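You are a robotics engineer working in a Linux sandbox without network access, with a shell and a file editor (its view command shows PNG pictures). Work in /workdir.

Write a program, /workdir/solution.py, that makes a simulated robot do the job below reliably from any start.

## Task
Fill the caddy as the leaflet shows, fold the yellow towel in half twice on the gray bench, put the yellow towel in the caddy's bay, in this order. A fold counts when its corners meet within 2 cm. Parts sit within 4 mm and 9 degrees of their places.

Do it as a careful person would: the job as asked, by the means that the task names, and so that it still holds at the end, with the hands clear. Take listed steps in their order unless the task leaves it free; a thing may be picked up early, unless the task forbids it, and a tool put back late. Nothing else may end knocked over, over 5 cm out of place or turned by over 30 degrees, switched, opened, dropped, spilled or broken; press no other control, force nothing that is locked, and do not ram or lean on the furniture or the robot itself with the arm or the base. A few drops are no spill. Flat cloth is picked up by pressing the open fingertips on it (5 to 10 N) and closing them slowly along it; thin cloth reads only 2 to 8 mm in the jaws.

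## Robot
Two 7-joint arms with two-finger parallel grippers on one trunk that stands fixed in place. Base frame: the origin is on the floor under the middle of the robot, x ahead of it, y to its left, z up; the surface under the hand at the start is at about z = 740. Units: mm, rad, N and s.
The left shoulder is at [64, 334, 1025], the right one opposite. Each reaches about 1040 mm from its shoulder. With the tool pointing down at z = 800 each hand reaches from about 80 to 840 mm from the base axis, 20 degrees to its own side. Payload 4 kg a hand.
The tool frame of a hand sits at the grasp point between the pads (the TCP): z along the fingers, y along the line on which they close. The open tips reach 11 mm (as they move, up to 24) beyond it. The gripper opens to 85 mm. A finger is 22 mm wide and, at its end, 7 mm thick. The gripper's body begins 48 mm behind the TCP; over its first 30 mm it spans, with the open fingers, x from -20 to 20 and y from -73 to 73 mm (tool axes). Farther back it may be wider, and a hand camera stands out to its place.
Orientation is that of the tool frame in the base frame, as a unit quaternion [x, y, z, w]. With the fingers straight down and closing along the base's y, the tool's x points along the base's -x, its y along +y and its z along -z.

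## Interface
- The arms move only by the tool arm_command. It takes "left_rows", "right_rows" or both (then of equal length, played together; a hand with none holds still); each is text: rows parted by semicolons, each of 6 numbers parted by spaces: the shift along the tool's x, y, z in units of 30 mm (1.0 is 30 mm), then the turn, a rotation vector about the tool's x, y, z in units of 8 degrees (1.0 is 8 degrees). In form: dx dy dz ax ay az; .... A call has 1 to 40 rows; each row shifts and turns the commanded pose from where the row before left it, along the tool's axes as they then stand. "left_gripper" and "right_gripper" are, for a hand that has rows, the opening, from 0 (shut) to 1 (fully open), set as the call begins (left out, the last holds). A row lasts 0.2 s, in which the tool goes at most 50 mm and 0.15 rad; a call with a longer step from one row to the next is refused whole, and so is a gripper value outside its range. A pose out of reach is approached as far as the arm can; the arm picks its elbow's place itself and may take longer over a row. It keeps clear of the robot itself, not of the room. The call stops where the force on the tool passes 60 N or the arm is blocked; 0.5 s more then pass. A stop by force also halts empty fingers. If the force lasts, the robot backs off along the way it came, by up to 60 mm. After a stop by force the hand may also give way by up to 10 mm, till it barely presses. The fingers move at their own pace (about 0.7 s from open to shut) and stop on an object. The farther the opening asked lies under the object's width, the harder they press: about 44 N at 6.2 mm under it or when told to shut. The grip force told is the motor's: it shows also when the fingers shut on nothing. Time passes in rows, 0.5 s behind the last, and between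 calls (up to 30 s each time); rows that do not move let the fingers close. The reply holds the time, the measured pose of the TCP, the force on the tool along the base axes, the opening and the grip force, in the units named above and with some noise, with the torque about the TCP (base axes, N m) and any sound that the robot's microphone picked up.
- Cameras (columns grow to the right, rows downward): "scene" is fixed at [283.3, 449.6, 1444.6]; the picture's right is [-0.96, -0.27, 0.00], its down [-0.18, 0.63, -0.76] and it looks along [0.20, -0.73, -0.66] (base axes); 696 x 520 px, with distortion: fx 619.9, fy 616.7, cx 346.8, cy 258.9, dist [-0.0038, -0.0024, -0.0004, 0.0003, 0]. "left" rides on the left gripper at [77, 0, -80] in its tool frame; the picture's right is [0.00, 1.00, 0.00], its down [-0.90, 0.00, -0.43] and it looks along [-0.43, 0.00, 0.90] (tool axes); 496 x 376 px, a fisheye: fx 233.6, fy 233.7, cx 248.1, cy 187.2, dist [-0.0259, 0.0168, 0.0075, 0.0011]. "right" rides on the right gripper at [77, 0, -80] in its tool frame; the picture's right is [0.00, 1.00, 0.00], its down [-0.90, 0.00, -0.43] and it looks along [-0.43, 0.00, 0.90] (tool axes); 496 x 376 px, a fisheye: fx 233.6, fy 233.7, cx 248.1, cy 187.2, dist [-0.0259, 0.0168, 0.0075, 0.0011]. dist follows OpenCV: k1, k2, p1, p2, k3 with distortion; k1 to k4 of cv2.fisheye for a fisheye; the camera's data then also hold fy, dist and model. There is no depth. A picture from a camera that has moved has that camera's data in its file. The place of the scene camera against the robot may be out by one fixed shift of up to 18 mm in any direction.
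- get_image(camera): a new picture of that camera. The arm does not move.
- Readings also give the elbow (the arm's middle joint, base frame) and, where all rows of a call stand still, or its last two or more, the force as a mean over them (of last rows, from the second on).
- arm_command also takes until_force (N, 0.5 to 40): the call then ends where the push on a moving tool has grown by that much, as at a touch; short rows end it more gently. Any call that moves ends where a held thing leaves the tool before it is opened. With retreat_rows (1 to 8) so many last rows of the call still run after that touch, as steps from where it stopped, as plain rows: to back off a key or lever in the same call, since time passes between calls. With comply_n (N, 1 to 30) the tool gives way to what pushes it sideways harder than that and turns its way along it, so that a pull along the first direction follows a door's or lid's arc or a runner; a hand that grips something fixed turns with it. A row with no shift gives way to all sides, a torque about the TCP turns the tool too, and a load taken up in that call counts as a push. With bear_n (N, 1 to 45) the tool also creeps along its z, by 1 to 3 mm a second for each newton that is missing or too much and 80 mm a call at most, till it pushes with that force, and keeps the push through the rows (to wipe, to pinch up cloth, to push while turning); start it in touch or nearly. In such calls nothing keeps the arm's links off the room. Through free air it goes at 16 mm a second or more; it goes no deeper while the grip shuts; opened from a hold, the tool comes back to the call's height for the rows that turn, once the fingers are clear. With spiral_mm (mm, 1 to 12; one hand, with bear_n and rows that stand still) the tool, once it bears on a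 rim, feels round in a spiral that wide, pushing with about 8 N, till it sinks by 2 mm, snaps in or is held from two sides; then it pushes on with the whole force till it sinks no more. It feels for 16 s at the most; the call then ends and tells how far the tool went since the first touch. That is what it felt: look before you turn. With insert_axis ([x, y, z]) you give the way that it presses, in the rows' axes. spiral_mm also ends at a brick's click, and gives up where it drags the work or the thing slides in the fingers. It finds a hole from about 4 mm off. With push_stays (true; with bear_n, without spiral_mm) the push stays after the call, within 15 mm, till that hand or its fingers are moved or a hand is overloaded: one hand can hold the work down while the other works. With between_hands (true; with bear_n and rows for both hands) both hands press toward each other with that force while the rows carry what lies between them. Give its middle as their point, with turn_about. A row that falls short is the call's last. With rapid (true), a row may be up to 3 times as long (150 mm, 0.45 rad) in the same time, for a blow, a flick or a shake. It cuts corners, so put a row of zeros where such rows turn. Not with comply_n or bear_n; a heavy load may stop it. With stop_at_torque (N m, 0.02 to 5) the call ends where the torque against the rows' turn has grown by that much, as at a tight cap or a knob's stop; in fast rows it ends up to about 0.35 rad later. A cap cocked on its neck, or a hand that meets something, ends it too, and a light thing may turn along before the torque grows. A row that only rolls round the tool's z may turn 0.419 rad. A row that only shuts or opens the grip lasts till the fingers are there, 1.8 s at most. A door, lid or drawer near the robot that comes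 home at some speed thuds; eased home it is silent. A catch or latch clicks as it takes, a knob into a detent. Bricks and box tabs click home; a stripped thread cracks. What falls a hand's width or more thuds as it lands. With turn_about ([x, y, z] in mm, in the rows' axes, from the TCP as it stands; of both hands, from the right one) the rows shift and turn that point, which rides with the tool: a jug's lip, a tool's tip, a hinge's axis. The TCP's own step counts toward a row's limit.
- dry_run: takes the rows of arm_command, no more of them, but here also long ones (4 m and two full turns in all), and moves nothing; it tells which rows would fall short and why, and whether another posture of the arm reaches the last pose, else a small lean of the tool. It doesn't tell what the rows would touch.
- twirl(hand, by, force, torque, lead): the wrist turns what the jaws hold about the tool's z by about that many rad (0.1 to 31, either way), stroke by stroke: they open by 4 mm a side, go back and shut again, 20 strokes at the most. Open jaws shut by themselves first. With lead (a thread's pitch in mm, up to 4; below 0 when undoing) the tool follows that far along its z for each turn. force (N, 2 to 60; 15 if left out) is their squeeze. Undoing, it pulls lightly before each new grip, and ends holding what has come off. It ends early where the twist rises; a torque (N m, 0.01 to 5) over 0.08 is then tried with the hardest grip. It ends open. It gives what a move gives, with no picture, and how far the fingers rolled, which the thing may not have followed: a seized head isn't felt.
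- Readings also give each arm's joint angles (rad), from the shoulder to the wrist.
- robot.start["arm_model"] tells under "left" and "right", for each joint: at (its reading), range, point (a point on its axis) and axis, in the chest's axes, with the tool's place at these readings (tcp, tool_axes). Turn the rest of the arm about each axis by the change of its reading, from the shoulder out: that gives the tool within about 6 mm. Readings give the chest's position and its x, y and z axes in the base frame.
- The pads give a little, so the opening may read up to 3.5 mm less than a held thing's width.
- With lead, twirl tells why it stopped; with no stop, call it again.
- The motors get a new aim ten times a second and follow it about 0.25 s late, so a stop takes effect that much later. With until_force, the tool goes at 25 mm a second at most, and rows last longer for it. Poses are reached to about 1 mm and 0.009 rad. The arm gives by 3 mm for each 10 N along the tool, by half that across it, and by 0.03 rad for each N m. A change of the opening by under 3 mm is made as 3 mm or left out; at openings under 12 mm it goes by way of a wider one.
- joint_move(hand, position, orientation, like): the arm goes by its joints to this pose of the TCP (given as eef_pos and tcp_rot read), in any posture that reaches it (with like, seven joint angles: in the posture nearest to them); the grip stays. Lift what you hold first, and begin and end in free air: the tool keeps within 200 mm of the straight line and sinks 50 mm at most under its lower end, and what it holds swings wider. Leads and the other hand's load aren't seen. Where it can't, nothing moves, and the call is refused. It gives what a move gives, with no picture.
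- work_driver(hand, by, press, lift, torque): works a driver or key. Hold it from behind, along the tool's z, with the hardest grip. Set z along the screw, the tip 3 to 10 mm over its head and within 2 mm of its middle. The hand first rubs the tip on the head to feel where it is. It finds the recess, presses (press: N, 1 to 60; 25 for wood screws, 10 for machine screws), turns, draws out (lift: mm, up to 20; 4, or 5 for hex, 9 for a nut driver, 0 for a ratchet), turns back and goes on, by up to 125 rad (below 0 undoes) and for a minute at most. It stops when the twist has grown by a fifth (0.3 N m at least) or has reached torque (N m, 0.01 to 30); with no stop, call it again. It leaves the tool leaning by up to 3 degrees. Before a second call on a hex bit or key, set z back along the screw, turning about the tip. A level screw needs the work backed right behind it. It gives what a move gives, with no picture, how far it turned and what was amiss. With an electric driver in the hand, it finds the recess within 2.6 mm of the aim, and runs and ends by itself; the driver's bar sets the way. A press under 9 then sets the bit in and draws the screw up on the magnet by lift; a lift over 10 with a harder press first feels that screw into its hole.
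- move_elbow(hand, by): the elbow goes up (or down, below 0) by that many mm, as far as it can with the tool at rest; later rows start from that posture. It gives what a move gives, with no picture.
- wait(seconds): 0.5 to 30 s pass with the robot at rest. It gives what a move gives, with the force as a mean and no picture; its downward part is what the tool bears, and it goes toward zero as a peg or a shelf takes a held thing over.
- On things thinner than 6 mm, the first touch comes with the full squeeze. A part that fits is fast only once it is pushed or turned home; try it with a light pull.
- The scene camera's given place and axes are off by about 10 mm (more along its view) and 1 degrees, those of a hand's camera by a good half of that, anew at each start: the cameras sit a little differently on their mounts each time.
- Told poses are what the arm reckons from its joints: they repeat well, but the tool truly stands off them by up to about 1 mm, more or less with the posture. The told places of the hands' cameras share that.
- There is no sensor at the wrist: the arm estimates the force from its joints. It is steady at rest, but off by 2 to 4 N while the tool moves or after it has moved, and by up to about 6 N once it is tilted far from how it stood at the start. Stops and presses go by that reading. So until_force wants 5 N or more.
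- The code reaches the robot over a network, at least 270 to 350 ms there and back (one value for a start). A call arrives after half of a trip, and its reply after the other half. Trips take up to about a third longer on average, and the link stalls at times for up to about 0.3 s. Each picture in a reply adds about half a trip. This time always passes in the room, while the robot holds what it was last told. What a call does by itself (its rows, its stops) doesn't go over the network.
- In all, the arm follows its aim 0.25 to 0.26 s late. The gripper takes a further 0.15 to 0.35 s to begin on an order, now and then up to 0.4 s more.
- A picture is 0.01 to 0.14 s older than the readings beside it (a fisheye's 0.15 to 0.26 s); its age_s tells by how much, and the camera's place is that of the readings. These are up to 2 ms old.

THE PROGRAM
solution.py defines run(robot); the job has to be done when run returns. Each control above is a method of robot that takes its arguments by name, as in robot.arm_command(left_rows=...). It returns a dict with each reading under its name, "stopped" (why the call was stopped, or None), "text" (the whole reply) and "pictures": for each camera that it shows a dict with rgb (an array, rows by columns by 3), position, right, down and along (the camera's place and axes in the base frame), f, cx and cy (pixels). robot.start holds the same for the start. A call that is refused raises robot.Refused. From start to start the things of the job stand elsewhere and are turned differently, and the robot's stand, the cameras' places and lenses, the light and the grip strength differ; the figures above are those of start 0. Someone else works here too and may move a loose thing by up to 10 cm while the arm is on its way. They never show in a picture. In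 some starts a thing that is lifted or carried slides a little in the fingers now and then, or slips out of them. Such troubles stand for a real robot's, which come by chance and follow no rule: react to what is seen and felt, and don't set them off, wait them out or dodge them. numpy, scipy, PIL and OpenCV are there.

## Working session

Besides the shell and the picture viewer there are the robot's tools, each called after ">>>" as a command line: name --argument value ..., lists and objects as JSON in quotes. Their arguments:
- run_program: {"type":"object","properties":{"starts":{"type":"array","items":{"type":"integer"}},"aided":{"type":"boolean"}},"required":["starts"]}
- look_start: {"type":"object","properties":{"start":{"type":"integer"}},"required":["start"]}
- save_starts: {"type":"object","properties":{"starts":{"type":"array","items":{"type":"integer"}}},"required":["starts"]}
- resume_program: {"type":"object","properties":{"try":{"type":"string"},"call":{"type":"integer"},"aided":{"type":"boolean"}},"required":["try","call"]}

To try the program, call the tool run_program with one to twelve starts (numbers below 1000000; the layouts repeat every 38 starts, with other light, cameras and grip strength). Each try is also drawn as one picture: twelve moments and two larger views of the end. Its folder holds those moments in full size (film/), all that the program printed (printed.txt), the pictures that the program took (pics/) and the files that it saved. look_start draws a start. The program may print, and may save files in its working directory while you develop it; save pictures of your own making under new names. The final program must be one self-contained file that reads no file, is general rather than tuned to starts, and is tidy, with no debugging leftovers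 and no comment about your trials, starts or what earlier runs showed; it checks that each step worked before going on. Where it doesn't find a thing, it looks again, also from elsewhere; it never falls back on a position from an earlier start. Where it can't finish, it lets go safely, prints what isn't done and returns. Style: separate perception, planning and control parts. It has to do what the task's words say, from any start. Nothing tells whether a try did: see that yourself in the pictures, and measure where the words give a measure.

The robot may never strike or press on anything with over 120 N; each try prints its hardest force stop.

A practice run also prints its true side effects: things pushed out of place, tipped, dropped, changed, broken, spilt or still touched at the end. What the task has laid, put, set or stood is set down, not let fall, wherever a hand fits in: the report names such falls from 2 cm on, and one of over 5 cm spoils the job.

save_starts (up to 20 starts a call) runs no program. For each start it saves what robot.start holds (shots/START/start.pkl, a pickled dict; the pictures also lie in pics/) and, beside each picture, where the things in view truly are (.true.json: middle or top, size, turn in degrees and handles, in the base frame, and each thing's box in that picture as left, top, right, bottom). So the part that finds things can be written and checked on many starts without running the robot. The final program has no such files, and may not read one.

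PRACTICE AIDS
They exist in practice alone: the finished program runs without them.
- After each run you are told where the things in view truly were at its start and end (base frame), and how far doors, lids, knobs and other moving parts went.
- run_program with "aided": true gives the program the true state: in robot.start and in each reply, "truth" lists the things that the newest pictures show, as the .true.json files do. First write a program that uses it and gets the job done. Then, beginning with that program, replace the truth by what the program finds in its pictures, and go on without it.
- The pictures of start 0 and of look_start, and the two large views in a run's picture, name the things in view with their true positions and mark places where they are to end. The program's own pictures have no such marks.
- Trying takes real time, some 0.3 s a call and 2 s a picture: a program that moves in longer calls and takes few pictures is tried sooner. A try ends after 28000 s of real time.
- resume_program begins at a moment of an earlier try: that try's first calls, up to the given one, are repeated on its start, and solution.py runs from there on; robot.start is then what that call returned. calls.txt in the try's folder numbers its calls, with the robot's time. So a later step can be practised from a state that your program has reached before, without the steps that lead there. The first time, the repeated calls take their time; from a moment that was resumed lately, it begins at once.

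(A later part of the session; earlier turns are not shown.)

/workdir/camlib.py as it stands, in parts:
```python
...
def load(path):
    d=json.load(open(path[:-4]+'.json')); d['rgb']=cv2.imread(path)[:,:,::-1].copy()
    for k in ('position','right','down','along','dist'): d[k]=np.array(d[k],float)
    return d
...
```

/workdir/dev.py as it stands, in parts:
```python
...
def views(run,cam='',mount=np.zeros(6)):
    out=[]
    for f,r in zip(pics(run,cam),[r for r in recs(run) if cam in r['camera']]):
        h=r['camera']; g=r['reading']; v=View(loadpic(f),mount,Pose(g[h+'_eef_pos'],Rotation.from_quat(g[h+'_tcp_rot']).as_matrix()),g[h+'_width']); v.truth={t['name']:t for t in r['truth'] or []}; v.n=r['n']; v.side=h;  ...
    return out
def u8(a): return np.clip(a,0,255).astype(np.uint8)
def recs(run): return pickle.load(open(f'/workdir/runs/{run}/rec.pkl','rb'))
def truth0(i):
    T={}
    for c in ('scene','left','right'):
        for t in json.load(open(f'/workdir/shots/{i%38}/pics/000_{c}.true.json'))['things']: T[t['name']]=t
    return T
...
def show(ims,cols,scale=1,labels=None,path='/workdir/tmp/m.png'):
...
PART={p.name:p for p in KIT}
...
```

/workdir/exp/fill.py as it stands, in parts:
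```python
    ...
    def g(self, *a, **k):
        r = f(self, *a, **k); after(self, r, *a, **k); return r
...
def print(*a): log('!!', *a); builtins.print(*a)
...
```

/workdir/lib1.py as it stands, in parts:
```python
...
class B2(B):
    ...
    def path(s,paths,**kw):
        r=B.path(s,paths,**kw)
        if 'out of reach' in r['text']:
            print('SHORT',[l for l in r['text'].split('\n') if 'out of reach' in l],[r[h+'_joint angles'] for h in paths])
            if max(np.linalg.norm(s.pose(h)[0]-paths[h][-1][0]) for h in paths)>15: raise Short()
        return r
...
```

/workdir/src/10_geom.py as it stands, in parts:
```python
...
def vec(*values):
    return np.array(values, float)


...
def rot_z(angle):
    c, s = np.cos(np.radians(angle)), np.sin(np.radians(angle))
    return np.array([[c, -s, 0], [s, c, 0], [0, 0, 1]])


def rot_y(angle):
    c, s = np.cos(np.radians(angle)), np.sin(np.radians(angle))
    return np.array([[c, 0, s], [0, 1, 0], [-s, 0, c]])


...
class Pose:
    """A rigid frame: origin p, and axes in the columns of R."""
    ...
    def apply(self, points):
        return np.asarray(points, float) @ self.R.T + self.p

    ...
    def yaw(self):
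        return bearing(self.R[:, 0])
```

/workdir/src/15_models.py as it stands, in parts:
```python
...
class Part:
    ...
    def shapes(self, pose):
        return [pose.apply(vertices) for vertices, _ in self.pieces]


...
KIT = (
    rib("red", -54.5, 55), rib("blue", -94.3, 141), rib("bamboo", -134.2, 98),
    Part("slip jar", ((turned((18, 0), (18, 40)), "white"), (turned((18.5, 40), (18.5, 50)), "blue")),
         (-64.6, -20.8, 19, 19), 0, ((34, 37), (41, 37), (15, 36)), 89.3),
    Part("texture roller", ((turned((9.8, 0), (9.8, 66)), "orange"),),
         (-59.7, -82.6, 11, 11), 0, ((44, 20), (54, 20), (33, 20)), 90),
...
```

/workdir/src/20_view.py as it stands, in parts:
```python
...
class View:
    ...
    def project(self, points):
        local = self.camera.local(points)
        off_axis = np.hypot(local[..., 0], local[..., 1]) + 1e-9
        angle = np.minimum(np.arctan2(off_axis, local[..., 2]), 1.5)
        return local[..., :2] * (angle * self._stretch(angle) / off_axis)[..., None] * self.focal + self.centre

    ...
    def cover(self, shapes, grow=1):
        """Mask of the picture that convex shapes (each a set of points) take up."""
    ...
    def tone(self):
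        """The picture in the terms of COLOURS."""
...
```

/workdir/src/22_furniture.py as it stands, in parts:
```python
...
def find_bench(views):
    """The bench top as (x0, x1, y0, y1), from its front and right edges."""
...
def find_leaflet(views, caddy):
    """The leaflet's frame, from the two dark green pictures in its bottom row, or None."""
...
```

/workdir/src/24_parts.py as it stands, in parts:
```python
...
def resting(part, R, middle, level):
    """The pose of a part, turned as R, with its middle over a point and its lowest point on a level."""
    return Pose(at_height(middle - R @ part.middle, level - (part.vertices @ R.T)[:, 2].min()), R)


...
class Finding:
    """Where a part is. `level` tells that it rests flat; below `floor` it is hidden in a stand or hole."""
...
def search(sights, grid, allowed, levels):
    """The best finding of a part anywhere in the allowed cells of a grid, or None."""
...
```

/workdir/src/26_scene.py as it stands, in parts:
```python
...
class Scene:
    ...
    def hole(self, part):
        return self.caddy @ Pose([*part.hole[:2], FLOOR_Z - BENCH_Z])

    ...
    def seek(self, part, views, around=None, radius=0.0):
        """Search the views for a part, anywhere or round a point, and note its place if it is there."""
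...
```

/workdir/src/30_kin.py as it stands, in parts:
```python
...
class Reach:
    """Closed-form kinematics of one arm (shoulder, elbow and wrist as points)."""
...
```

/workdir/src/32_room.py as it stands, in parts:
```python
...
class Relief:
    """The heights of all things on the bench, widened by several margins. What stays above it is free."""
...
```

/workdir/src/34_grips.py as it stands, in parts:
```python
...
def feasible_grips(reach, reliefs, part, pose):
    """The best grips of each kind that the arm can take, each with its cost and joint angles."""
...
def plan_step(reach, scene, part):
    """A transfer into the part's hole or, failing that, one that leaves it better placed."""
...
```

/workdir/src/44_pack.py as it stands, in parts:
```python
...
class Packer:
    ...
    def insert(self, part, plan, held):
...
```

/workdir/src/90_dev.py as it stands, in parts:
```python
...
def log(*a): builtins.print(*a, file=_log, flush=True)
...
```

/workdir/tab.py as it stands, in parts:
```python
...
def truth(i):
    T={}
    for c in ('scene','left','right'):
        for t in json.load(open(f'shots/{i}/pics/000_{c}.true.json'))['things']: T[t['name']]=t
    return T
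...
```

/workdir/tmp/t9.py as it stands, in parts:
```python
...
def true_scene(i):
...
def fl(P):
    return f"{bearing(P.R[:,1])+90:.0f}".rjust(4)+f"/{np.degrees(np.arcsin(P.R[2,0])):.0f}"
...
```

```bash
cd /workdir; cat src/34_grips.py
```

```text
# ============================================================================
# Planning: how to take a part and put it somewhere
# ============================================================================

MARGIN_COSTS = np.array([5.0, 2.0, 0.6, 0.0])
AWKWARD = 9.0     # cost beyond which a part is rather stood up first than taken straight to its hole
PAD_DEPTH = 11.0  # how far from the fingertips the pads meet a part


@dataclass
class Grip:
    """A way to hold a part: the tool's pose in the part's frame, and the jaws' openings."""
    tool: Pose
    width: float
    opening: float
    cost: float = 0.0

    @property
    def release(self):
        return min(self.width + 12, FULL_OPENING)


@dataclass
class Transfer:
    """A grip on a part that is at `start` and is to go to `target`."""
    grip: Grip
    start: Pose
    target: Pose
    cost: float


def grips(part, pose):
    """Grips with the fingers across the part and pointing down, more or less."""
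    upward = pose.R[2]
    if part.is_blade:
        spins, holds = ((0, 180), ((12, BLADE_LENGTH),)) if abs(upward[0]) > 0.9 else ((90, -90), part.holds)
    else:
        spins, holds = range(0, 360, 15) if abs(upward[2]) > 0.95 else bearing(upward) + vec(0, 180), part.holds
    for spin, lean in itertools.product(spins, range(-180, 180, 15 if len(spins) > 2 else 5)):
        R = hand_down(spin, lean)
        if (pose.R @ R)[2, 2] < -0.5:
            for (rank, (height, width)), extra in itertools.product(enumerate(holds), (22, 10)):
                tool = Pose(height * UP, R).backed(fingertip_reach(width) - PAD_DEPTH)
                yield Grip(tool, width, min(width + extra, FULL_OPENING), 0.8 * (extra < 20) + 0.2 * rank ** 2)


def posture_cost(reach, poses):
    """How awkward tool poses are for the arm; infinite out of its reach."""
    q, slack = reach.posture(poses)
    R = stacked(poses)[1]
    lean, camera_low = np.arccos(np.clip(-R[:, 2, 2], -1, 1)), np.maximum(-R[:, 2, 0], 0)
    cost = (4 * np.maximum(0.5 - slack, 0) + 1.5 * lean ** 2 + camera_low + 0.4 * np.abs(q[:, 4])
            + 0.12 * q[:, 6] ** 2 + 4 * np.maximum(0.45 - np.abs(q[:, 5]), 0))
    return np.where(slack > 0.04, cost, np.inf), q


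def room_cost(reliefs, poses, opening, width):
    """How tight tool poses are; infinite where the hand would touch. The fingers may go round the part."""
    fingers, body = hand_points(opening)
    fingers = np.vstack([fingers, hand_points(width)[0]])
    free = (reliefs[0].rise(poses, fingers) < -0.9) & (reliefs[1].rise(poses, body) < -8)
    return np.where(free, MARGIN_COSTS[:, None], np.inf).min(axis=0)


def raised_off_floor(grip, part, pose):
    """The grip with the fingertips kept over what the part rests on; None if too little of it is then held."""
    tool, floor = pose @ grip.tool, pose.apply(part.vertices)[:, 2].min()
    lowest = tool.apply(box_corners(*hand_boxes(grip.width)[0]))[:, 2].min()
    lift = max(floor + 1.5 - lowest, 0)
    bite = tool.apply(vec(0, 0, fingertip_reach(grip.width) - PAD_DEPTH))[2] - lowest - lift
    if bite < 1.4:
        return None
    tool = pose.inverse() @ tool.shifted(lift * UP)
    return Grip(tool, grip.width, grip.opening, grip.cost + 0.3 * max(7 - bite, 0))


def feasible_grips(reach, reliefs, part, pose):
    """The best grips of each kind that the arm can take, each with its cost and joint angles."""
    options = [raised_off_floor(grip, part, pose) for grip in grips(part, pose)]
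    kinds = {}
    for grip in filter(None, options):
        kinds.setdefault((grip.opening, grip.width), []).append(grip)
    found = []
    for (opening, width), kind in kinds.items():
        poses = [pose @ grip.tool for grip in kind]
        cost, q = posture_cost(reach, poses)
        cost = cost + room_cost(reliefs, poses, opening, width) + [grip.cost for grip in kind]
        found += [entry for entry in zip(cost, kind, q) if np.isfinite(entry[0])]
    return sorted(found, key=lambda entry: entry[0])


def best_target(reach, relief, grip, targets, now):
    """Of (pose, cost) pairs for a gripped part, the pose best reached from joint angles `now`, and its cost."""
    poses = [target @ grip.tool for target, _ in targets]
    cost, q = posture_cost(reach, poses)
    cost = cost + 0.25 * np.abs(q - now)[:, 4:].sum(axis=1) + [extra for _, extra in targets]
    best = [index for index in np.argsort(cost)[:30] if np.isfinite(cost[index])]
    if not best:
        return None, np.inf
    cost = cost[best] + room_cost((relief, relief), [poses[index] for index in best], grip.release, grip.width)
    return targets[best[cost.argmin()]][0], cost.min()


def plan_transfer(reach, scene, part, targets):
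    """The cheapest way to take a part from where it is to one of the targets, or None."""
    reliefs = Relief(scene, without=part), Relief(scene)
    pose, best = scene.parts[part].pose, Transfer(None, None, None, np.inf)
    for start in (pose, reversed_pose(part, pose)) if part.is_reversible else (pose,):
        for cost, grip, q in feasible_grips(reach, reliefs, part, start)[:150]:
            if cost < best.cost:
                target, placing = best_target(reach, reliefs[0], grip, targets, q)
                if cost + placing < best.cost:
                    best = Transfer(grip, start, target, cost + placing)
    return best if best.grip else None


def centred(part, held, grip):
    """A part's pose in the tool frame once the closing pads have centred and squared it."""
    closing, axis = vec(0, 1, 0), held.R[:, 2]
    across = held.R @ grip.tool.R[:, 1] if part.is_blade else unit(closing - axis * (axis @ closing))
    pads = held.apply(grip.tool.apply(vec(0, 0, 12)))
    return held.turned(rot_vector(swing_between(across, closing)), pads).shifted(-pads[1] * closing)


def vantage(reach, relief, point, camera, now, facing=None):
    """A tool pose with the camera at or near a place from which it sees a point well, or None."""
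    inward = unit(at_height(reach.shoulder - camera, 0))
    poses, costs = [], []
    for pull, turn, lean in itertools.product((0, 60, 130, 220), range(-180, 180, 15), range(0, 61, 10)):
        R, place = hand_down(turn, lean), camera + pull * inward
        aim = np.degrees(np.arccos(np.clip(R @ CAMERA_AIM @ unit(point - place), -1, 1)))
        if aim < 24:
            poses.append(Pose(place - R @ CAMERA_AT, R))
            costs.append(pull / 30 + (aim / 16) ** 2 + (0 if facing is None else abs(wrap(turn - facing)) / 15))
    cost, q = posture_cost(reach, poses)
    cost = cost + costs + 0.3 * np.abs(q - now)[:, 4:].sum(axis=1)
    cost[relief.rise(poses, np.vstack(hand_points(FULL_OPENING)))[-1] > -20] = np.inf
    return poses[cost.argmin()] if np.isfinite(cost.min()) else None


def beside(reach, pose, length):
    """A tool pose moved along the jaws' line, to the side that suits the arm."""
    poses = [pose.shifted(side * length * unit(at_height(pose.R[:, 1], 0))) for side in (1, -1)]
    return poses[posture_cost(reach, poses)[0].argmin()]


def hole_targets(scene, part):
    hole, turns = scene.hole(part), part.turns or 24
    return [(hole @ Pose(np.zeros(3), rot_z(360 * k / turns)), 0.0) for k in range(turns)]


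def aside_targets(reach, scene, part, tilt):
    """Poses of a part standing (tilt 0) or lying on free spots, each with the cost of taking it up again."""
    targets = []
    for spot, yaw in itertools.product(Relief(scene, without=part).free_spots(scene), range(0, 360, 30)):
        pose = resting(part, rot_z(yaw) @ rot_y(tilt), spot, spot[2])
        hands = [hand_down(yaw + 180, 40), hand_down(yaw, -35)] if tilt else [hand_down(yaw + 90), hand_down(yaw - 90)]
        targets.append((pose, posture_cost(reach, [Pose(spot + 35 * UP, R) for R in hands])[0].min()))
    return targets


def plan_step(reach, scene, part):
    """A transfer into the part's hole or, failing that, one that leaves it better placed."""
    plan = plan_transfer(reach, scene, part, hole_targets(scene, part))
    if plan is not None and plan.cost < AWKWARD:
        return plan
    standing = plan_transfer(reach, scene, part, aside_targets(reach, scene, part, 0))
    if plan is not None and (standing is None or standing.cost > plan.cost - 1 or tilt_of(plan.start) < 20):
        return plan
    return standing or plan_transfer(reach, scene, part, aside_targets(reach, scene, part, part.lying))
```

```bash
cd /workdir; cat > tmp/v1.py <<'EOF'
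from dev import *
import re
def mount_of(run):
    for l in open(f'runs/{run}/log.txt'):
        if l.startswith('> mount'): return np.array(eval(l[8:]))
def events(run,pat):
    out=[];last=None
    for l in open(f'runs/{run}/log.txt'):
        m=re.match(r'#(\d+) img',l)
        if m: last=int(m.group(1))
        if re.search(pat,l): out.append((last,l.strip()))
    return out
if __name__=='__main__':
    P=PART['square stamp']; ims=[];lab=[]
    for run in ('017_start11','017_start0','017_start9'):
        vs={v.n:v for v in views(run,'right',mount_of(run))}
        for n,l in events(run,'(held|confirm_in_hole).*(yaw.*)'):
            if 'held' in l and not any(n>m for m,_ in events(run,'PLAN square')[:1]): continue
            if 'hole' in l and 'square' not in l: continue
            v=vs[n]; t=v.truth.get('square stamp')
            if t is None: continue
            pose=Pose(np.array(t['centre'])-P.middle,rot_z(t['yaw']))
            c=np.round(v.project(pose.apply(P.middle))).astype(int)-50
            ims.append(cv2.warpAffine(u8(v.rgb),np.float32([[2.5,0,-c[0]*2.5],[0,2.5,-c[1]*2.5]]),(250,250),flags=cv2.INTER_CUBIC)); lab.append(f'{run[9:]} {n} '+l[2:12])
    show(ims,5,1,lab)
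EOF
python3 tmp/v1.py 2>&1 | tail -3 || true; PYTHONPATH=. python3 tmp/v1.py
```

```text
Traceback (most recent call last):
  File "/workdir/tmp/v1.py", line 1, in <module>
    from dev import *
  File "/workdir/dev.py", line 3, in <module>
    exec(compile(_src,'src','exec'))
    ~~~~^^^^^^^^^^^^^^^^^^^^^^^^^^^^
  File "src", line 6, in <module>
ModuleNotFoundError: No module named 'cv2'
```

View /workdir/tmp/m.png

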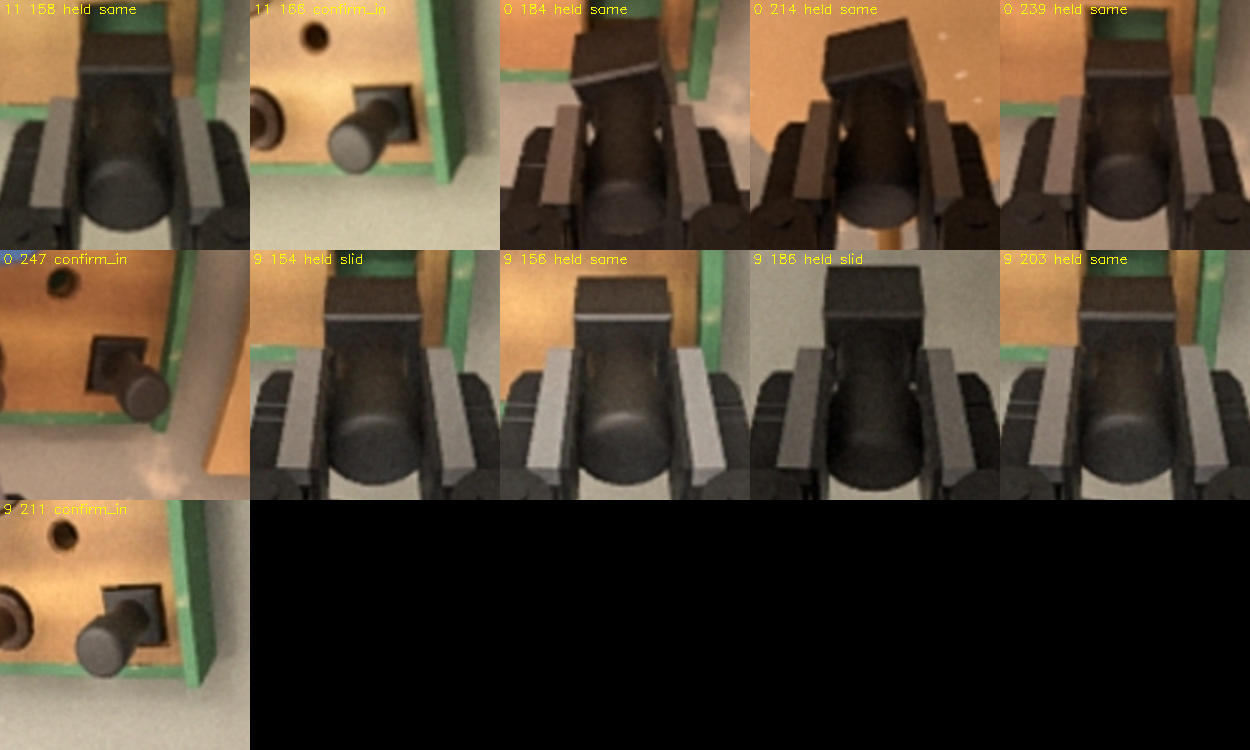

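```bash
cd /workdir; cat tmp/t9.py | head -40; grep -n -B14 -A5 'cannot get' runs/017_start9/log.txt | cut -c1-210
```

```text
import sys,time; sys.path.insert(0,'/workdir')
from dev import *
def true_scene(i):
    T=truth0(i); tb=T['drying board']; b=T.get('gray bench',{'top':[round((tb['centre'][0]+190)/50)*50-15,round((tb['centre'][1]+310)/50)*50-20]})['top']
    sc=Scene((b[0]-390,b[0]+390,b[1]-690,b[1]+690),caddy_true(i),Pose([*tb['centre'][:2],740],rot_z(tb['yaw']+90)),Pose([b[0]+180,b[1],740]))
    for p in KIT:
        t=T.get(p.name)
        if t is None: continue
        if t['tilt']>10: P=resting(p,rot_z(t['yaw'])@rot_y(p.lying),np.array(t['centre']),740 if t['centre'][2]-p.vertices[:,0].max()<744 else 749)
        else: P=true_pose(p,t)
        sc.parts[p]=Finding(P,1,True)
    return sc
def fl(P):
    return f"{bearing(P.R[:,1])+90:.0f}".rjust(4)+f"/{np.degrees(np.arcsin(P.R[2,0])):.0f}"
if __name__=='__main__':
  for i in map(int,sys.argv[1:]):
    sc=true_scene(i); s=pickle.load(open(f'shots/{i}/start.pkl','rb')); reach=Reach(s['arm_model']['right'],np.array(s['chest position'])); out=[]; t0=time.time()
    for p in KIT:
        if p not in sc.parts: continue
        tr=plan_step(reach,sc,p)
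        if tr is None: out.append(p.name+' NONE')
        else:
            aside=distance(tr.target.p,sc.hole(p).p)>1
            if tr.cost>3.5 or aside: out.append(f"{p.name} {sc.parts[p].pose.p[:2].round()} T{tilt_of(tr.start):.0f} {tr.cost:.1f} {fl(tr.start@tr.grip.tool)}>{fl(tr.target@tr.grip.tool)}"+' ASIDE'*aside)
        sc.parts[p]=Finding(sc.hole(p),1,True)
    print(i,f'{time.time()-t0:.1f}s',' | '.join(out))
140-> seek texture roller True 0.74 err[-0.   0.5 -0.2] tilt 90.0/90
141->> PLAN texture roller 6.5 [ 377.8 -375.9  767.9] 87/-30 -> [ 458.6 -310.1  796.6] 41/60 42
142-  #98 arm_c t190.7 r292 r[ 377.8 -376.1  838.3] F[ 1.3  0.1 -0.1] w42.0 q[0.2 2.2 0.6 0.7 0.7] {'right_gripper': 0.49} 
143-#99 img right
144-> confirm texture roller True 0.75 err[-0.3  0.4 -0.2] tilt 90.0/90
145-  #100 arm_c t192.5 r296 r[ 377.8 -376.6  823.5] F[-0.2 -0.3 -1.4] w42.0 q[0.2 2.2 0.6 0.7 0.7]  
146-  #101 arm_c t195.8 r300 r[ 376.9 -376.3  768.5] F[ 1.7  0.3 -0.5] w42.0 q[0.2 2.2 0.7 0.5 0.6] {'until_force': 12} 
147-#102 img right
148-> confirm texture roller True 0.49 err[-0.1  0.6 -0.2] tilt 90.0/90
149-> confirm texture roller True 0.65 err[-0.2  0.4 -0.2] tilt 90.0/90
150-  #103 arm_c t197.9 r304 r[ 377.1 -376.2  768.5] F[1.6 0.2 2.3] w19.6 q[0.2 2.2 0.7 0.5 0.6] {'right_gripper': 0.0} 
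151-  #104 arm_c t199.6 r307 r[ 377.4 -376.4  793.8] F[ 0.6  0.9 -2.3] w19.6 q[0.2 2.2 0.7 0.6 0.6]  
152-  #105 arm_c t201.9 r311 r[ 377.6 -376.4 1039.4] F[ 3.3 -0.2 -2.3] w19.6 q[0.1 1.9 0.5 1.4 1.1]  
153-  #106 joint t208.3 r321 r[ 457.7 -310.7 1039.5] F[-2.1 -2.   3.4] w19.6 q[ 0.   2.3 -1.4  1.1  2.4]  
154:!! texture roller: the right arm cannot get to a pose
155-  #107 arm_c t223.0 r347 r[ 458.8 -310.1  810.8] F[-1.4 -4.1  4.8] w19.6 q[-1.1  2.5 -0.2 -0.4  1.9] {'until_force': 8} stopped in row 6 (right hand): the force on the tool changed by as much as 
156-  #108 arm_c t224.4 r350 r[ 458.8 -310.1  810.8] F[-1.  -3.9  4.9] w35.7 q[-1.1  2.5 -0.2 -0.4  1.9] {'right_gripper': 0.42} 
157-  #109 arm_c t226.1 r352 r[ 458.6 -310.2  880.1] F[-3.2 -3.6  4.2] w35.7 q[-1.3  2.5 -0.3 -0.3  1.8]  
158-  #110 move_ t231.2 r357 r[ 458.9 -310.2  879.6] F[-0.8 -3.6  5.2] w35.7 q[-0.3  2.5  1.3 -0.9  0.1] {'by': 183.95} 
159-  #111 arm_c t233.3 r360 r[ 458.7 -310.7 1039.9] F[-1.7 -1.6  4.7] w35.7 q[-0.4  2.3  1.8 -1.  -0.8]  
```

```bash
cd /workdir; cat >> dev.py <<'EOF'
import re
def mount_of(run):
    for l in open(f'/workdir/runs/{run}/log.txt'):
        if l.startswith('> mount'): return np.array(eval(l[8:]))
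def events(run,pat):
    out=[];last=None
    for l in open(f'/workdir/runs/{run}/log.txt'):
        m=re.match(r'#(\d+) img',l)
        if m: last=int(m.group(1))
        if re.search(pat,l): out.append((last,l.strip()))
    return out
EOF
cat > tmp/v2.py <<'EOF'
from dev import *
for name in ('square stamp','round stamp'):
  P=PART[name]; allp=[]
  for run in ('017_start11','017_start0','017_start9','017_start26'):
    px=[]
    for v in views(run,'right',mount_of(run)):
        t=v.truth.get(name)
        if t is None or t['tilt']>2: continue
        pose=Pose(np.array(t['centre'])-P.middle,rot_z(t['yaw']))
        sh=[s for s in P.shapes(pose)][1:]
        m=cv2.erode(np.uint8(v.cover(sh)),np.ones((3,3)))>0; m&=v.clear>0
        if m.sum()>20:
            T=v.tone[m]; px.append(T[np.random.choice(len(T),100)])
    px=np.vstack(px); allp.append(px)
    print(name,run,np.percentile(px,[10,50,90],axis=0).T.round(2).tolist())
EOF
python3 tmp/v2.py
```

```text
square stamp 017_start11 [[0.03, 0.09, 0.19], [-0.19, -0.06, 0.04], [-1.34, -0.88, -0.35]]
square stamp 017_start0 [[0.01, 0.07, 0.19], [-0.21, -0.05, 0.05], [-1.45, -0.96, -0.38]]
square stamp 017_start9 [[0.02, 0.07, 0.15], [-0.16, -0.04, 0.04], [-1.43, -1.03, -0.54]]Traceback (most recent call last):
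  File "/workdir/tmp/v2.py", line 14, in <module>
    px=np.vstack(px); allp.append(px)
    return _nx.concatenate(arrs, 0, dtype=dtype, casting=casting)
           ~~~~~~~~~~~~~~~^^^^^^^^^^^^^^^^^^^^^^^^^^^^^^^^^^^^^^^
ValueError: need at least one array to concatenate
```

```bash
cd /workdir; sed -i 's/    px=np.vstack(px); allp.append(px)/    if not px: continue\n    px=np.vstack(px)/' tmp/v2.py; python3 tmp/v2.py | grep round; cat tmp/t5.py
cat > tmp/v3.py <<'EOF'
import sys; sys.path.insert(0,'/workdir')
from dev import *
from t9 import true_scene, fl
sc=true_scene(26); s=pickle.load(open(f'shots/26/start.pkl','rb')); reach=Reach(s['arm_model']['right'],np.array(s['chest position']))
for p in KIT[:6]: sc.parts[p]=Finding(sc.hole(p),1,True)
p=KIT[6]
t=[r for r in recs('017_start26') if any(x['name']==p.name for x in r['truth'] or [])][-1]['truth']; t=[x for x in t if x['name']==p.name][0]; print(t)
for yaw in (-80,100):
    pose=resting(p,rot_z(yaw)@rot_y(p.lying),np.array(t['centre']),740); sc.parts[p]=Finding(pose,1,True)
    rel=Relief(sc,without=p),Relief(sc)
    print(yaw,[(round(c,1),fl(pose@g.tool),g.width,g.opening) for c,g,q in feasible_grips(reach,rel,p,pose)[:8]], plan_step(reach,sc,p))
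EOF
python3 tmp/v3.py
```

```text
round stamp 017_start11 [[0.16, 0.25, 0.35], [-0.32, -0.17, -0.06], [-1.21, -0.79, -0.3]]
round stamp 017_start0 [[0.17, 0.29, 0.38], [-0.39, -0.24, -0.05], [-1.26, -0.84, -0.28]]
round stamp 017_start9 [[0.18, 0.25, 0.35], [-0.32, -0.14, -0.06], [-1.24, -0.81, -0.37]]
round stamp 017_start26 [[0.18, 0.24, 0.32], [-0.26, -0.13, -0.07], [-1.14, -0.82, -0.49]]
import sys,time; sys.path.insert(0,'/workdir')
from dev import *
M=pickle.load(open('tmp/mounts.pkl','rb')); out_sc={}
for st in map(int,sys.argv[1:]):
    m,cp,cR=M[st]; C=Pose(cp,cR); vs=views(f'011_start{st}','right',m)[:4]; T=truth0(st)
    t0=time.time(); tl=T['throwing kit leaflet'] if 'throwing kit leaflet' in T else None
    L=find_leaflet(vs,C)
    be=find_bench(vs)
    if L is None: L=Pose([be[0]+570,be[2]+690,740])
    sc=Scene(be,C,find_board(vs,C),L); out=[]
    sc.check_stands(vs)
    for part in KIT:
        if part not in sc.parts: sc.seek(part,vs)
        t=T[part.name]; f=sc.parts.get(part)
        if f is None: out.append(part.name+' NONE'); continue
        e=f.pose.apply(part.middle)-t['centre']
        out.append(f"{part.name.split()[0 if 'slip' not in part.name else 1][:3]}{e[:2] if abs(e[2])<1.5 else e} {f.likeness:.2f}"+('' if f.level else ' FREE')+(f" T{tilt_of(f.pose):.0f}/{t['tilt']}" if t['tilt'] or tilt_of(f.pose)>1 else '')+(f" y{wrap(f.pose.yaw-t['yaw']-90,90):.1f}" if part.turns and not t['tilt'] else ''))
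    print(st,f'{time.time()-t0:.1f}s',' | '.join(out))
{'name': 'square stamp', 'centre': [665.0, -354.0, 751.0], 'size': [22.0, 22.0, 52.0], 'yaw': -170.0, 'tilt': 93, 'foot_top_z': [738.0, 763.0]}
-80 [(np.float64(1.0), ' -80/2', 20, 42), (np.float64(1.1), ' -80/-3', 20, 42), (np.float64(1.1), ' -80/7', 20, 42), (np.float64(1.2), ' -80/-8', 20, 42), (np.float64(1.2), ' 100/-2', 20, 42), (np.float64(1.2), ' -80/2', 20, 30), (np.float64(1.2), ' 100/3', 20, 42), (np.float64(1.3), ' -80/-3', 20, 30)] Transfer(grip=Grip(tool=<dev.Pose object at 0x7f7794a6c590>, width=20, opening=42, cost=0.2), start=<dev.Pose object at 0x7f7794d62b30>, target=<dev.Pose object at 0x7f7794a4d850>, cost=np.float64(8.881721510838027))
100 [(np.float64(1.7), ' -80/-2', 22, 44), (np.float64(1.7), ' -80/3', 22, 44), (np.float64(1.8), ' -80/-7', 22, 44), (np.float64(1.8), ' 100/2', 22, 44), (np.float64(1.8), ' 100/-3', 22, 44), (np.float64(1.9), ' -80/-2', 22, 32), (np.float64(1.9), ' -80/-12', 22, 44), (np.float64(1.9), ' 100/7', 22, 44)] Transfer(grip=Grip(tool=<dev.Pose object at 0x7f7794a5e5d0>, width=22, opening=44, cost=0.8), start=<dev.Pose object at 0x7f7794a75190>, target=<dev.Pose object at 0x7f7794a4fcb0>, cost=np.float64(3.0685413639120656))
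```

```bash
cd /workdir; cat > tmp/v3.py <<'EOF'
import sys; sys.path.insert(0,'/workdir')
from dev import *
from t9 import true_scene, fl
run='017_start26'; vs=views(run,'right',mount_of(run))
sc=true_scene(26); print(sc.leaflet.p, truth0(26).get('throwing kit leaflet'))
v0=views(run,'right')[:4]; L=find_leaflet(v0,sc.caddy); print(L.p,L.yaw, find_bench(vs[:4])); sc.leaflet=L
s=pickle.load(open(f'shots/26/start.pkl','rb')); reach=Reach(s['arm_model']['right'],np.array(s['chest position']))
for p in KIT[:6]: sc.parts[p]=Finding(sc.hole(p),1,True)
p=KIT[6]
print(sc.seek(p,vs[-3:],vec(650,-380,740),170)); pose=sc.parts[p].pose; print(pose.p,pose.R.round(2),sc.parts[p].level)
rel=Relief(sc,without=p),Relief(sc)
print([(round(c,1),fl(pose@g.tool),g.width,g.opening) for c,g,q in feasible_grips(reach,rel,p,pose)[:8]], plan_step(reach,sc,p))
show([v.rgb for v in vs[-4:-1]],3,0.8)
EOF
python3 tmp/v3.py
```

```text
[ 865. -220.  740.] None
[ 836.8 -200.3  740. ] -16.988099426975808 (np.float64(294.0), np.float64(1074.0), np.float64(-910.0), np.float64(470.0))
True
[ 669.2 -379.1  752. ] [[ 0.  -1.  -0.2]
 [-0.1 -0.2  1. ]
 [-1.   0.  -0.1]] True
[] None
```

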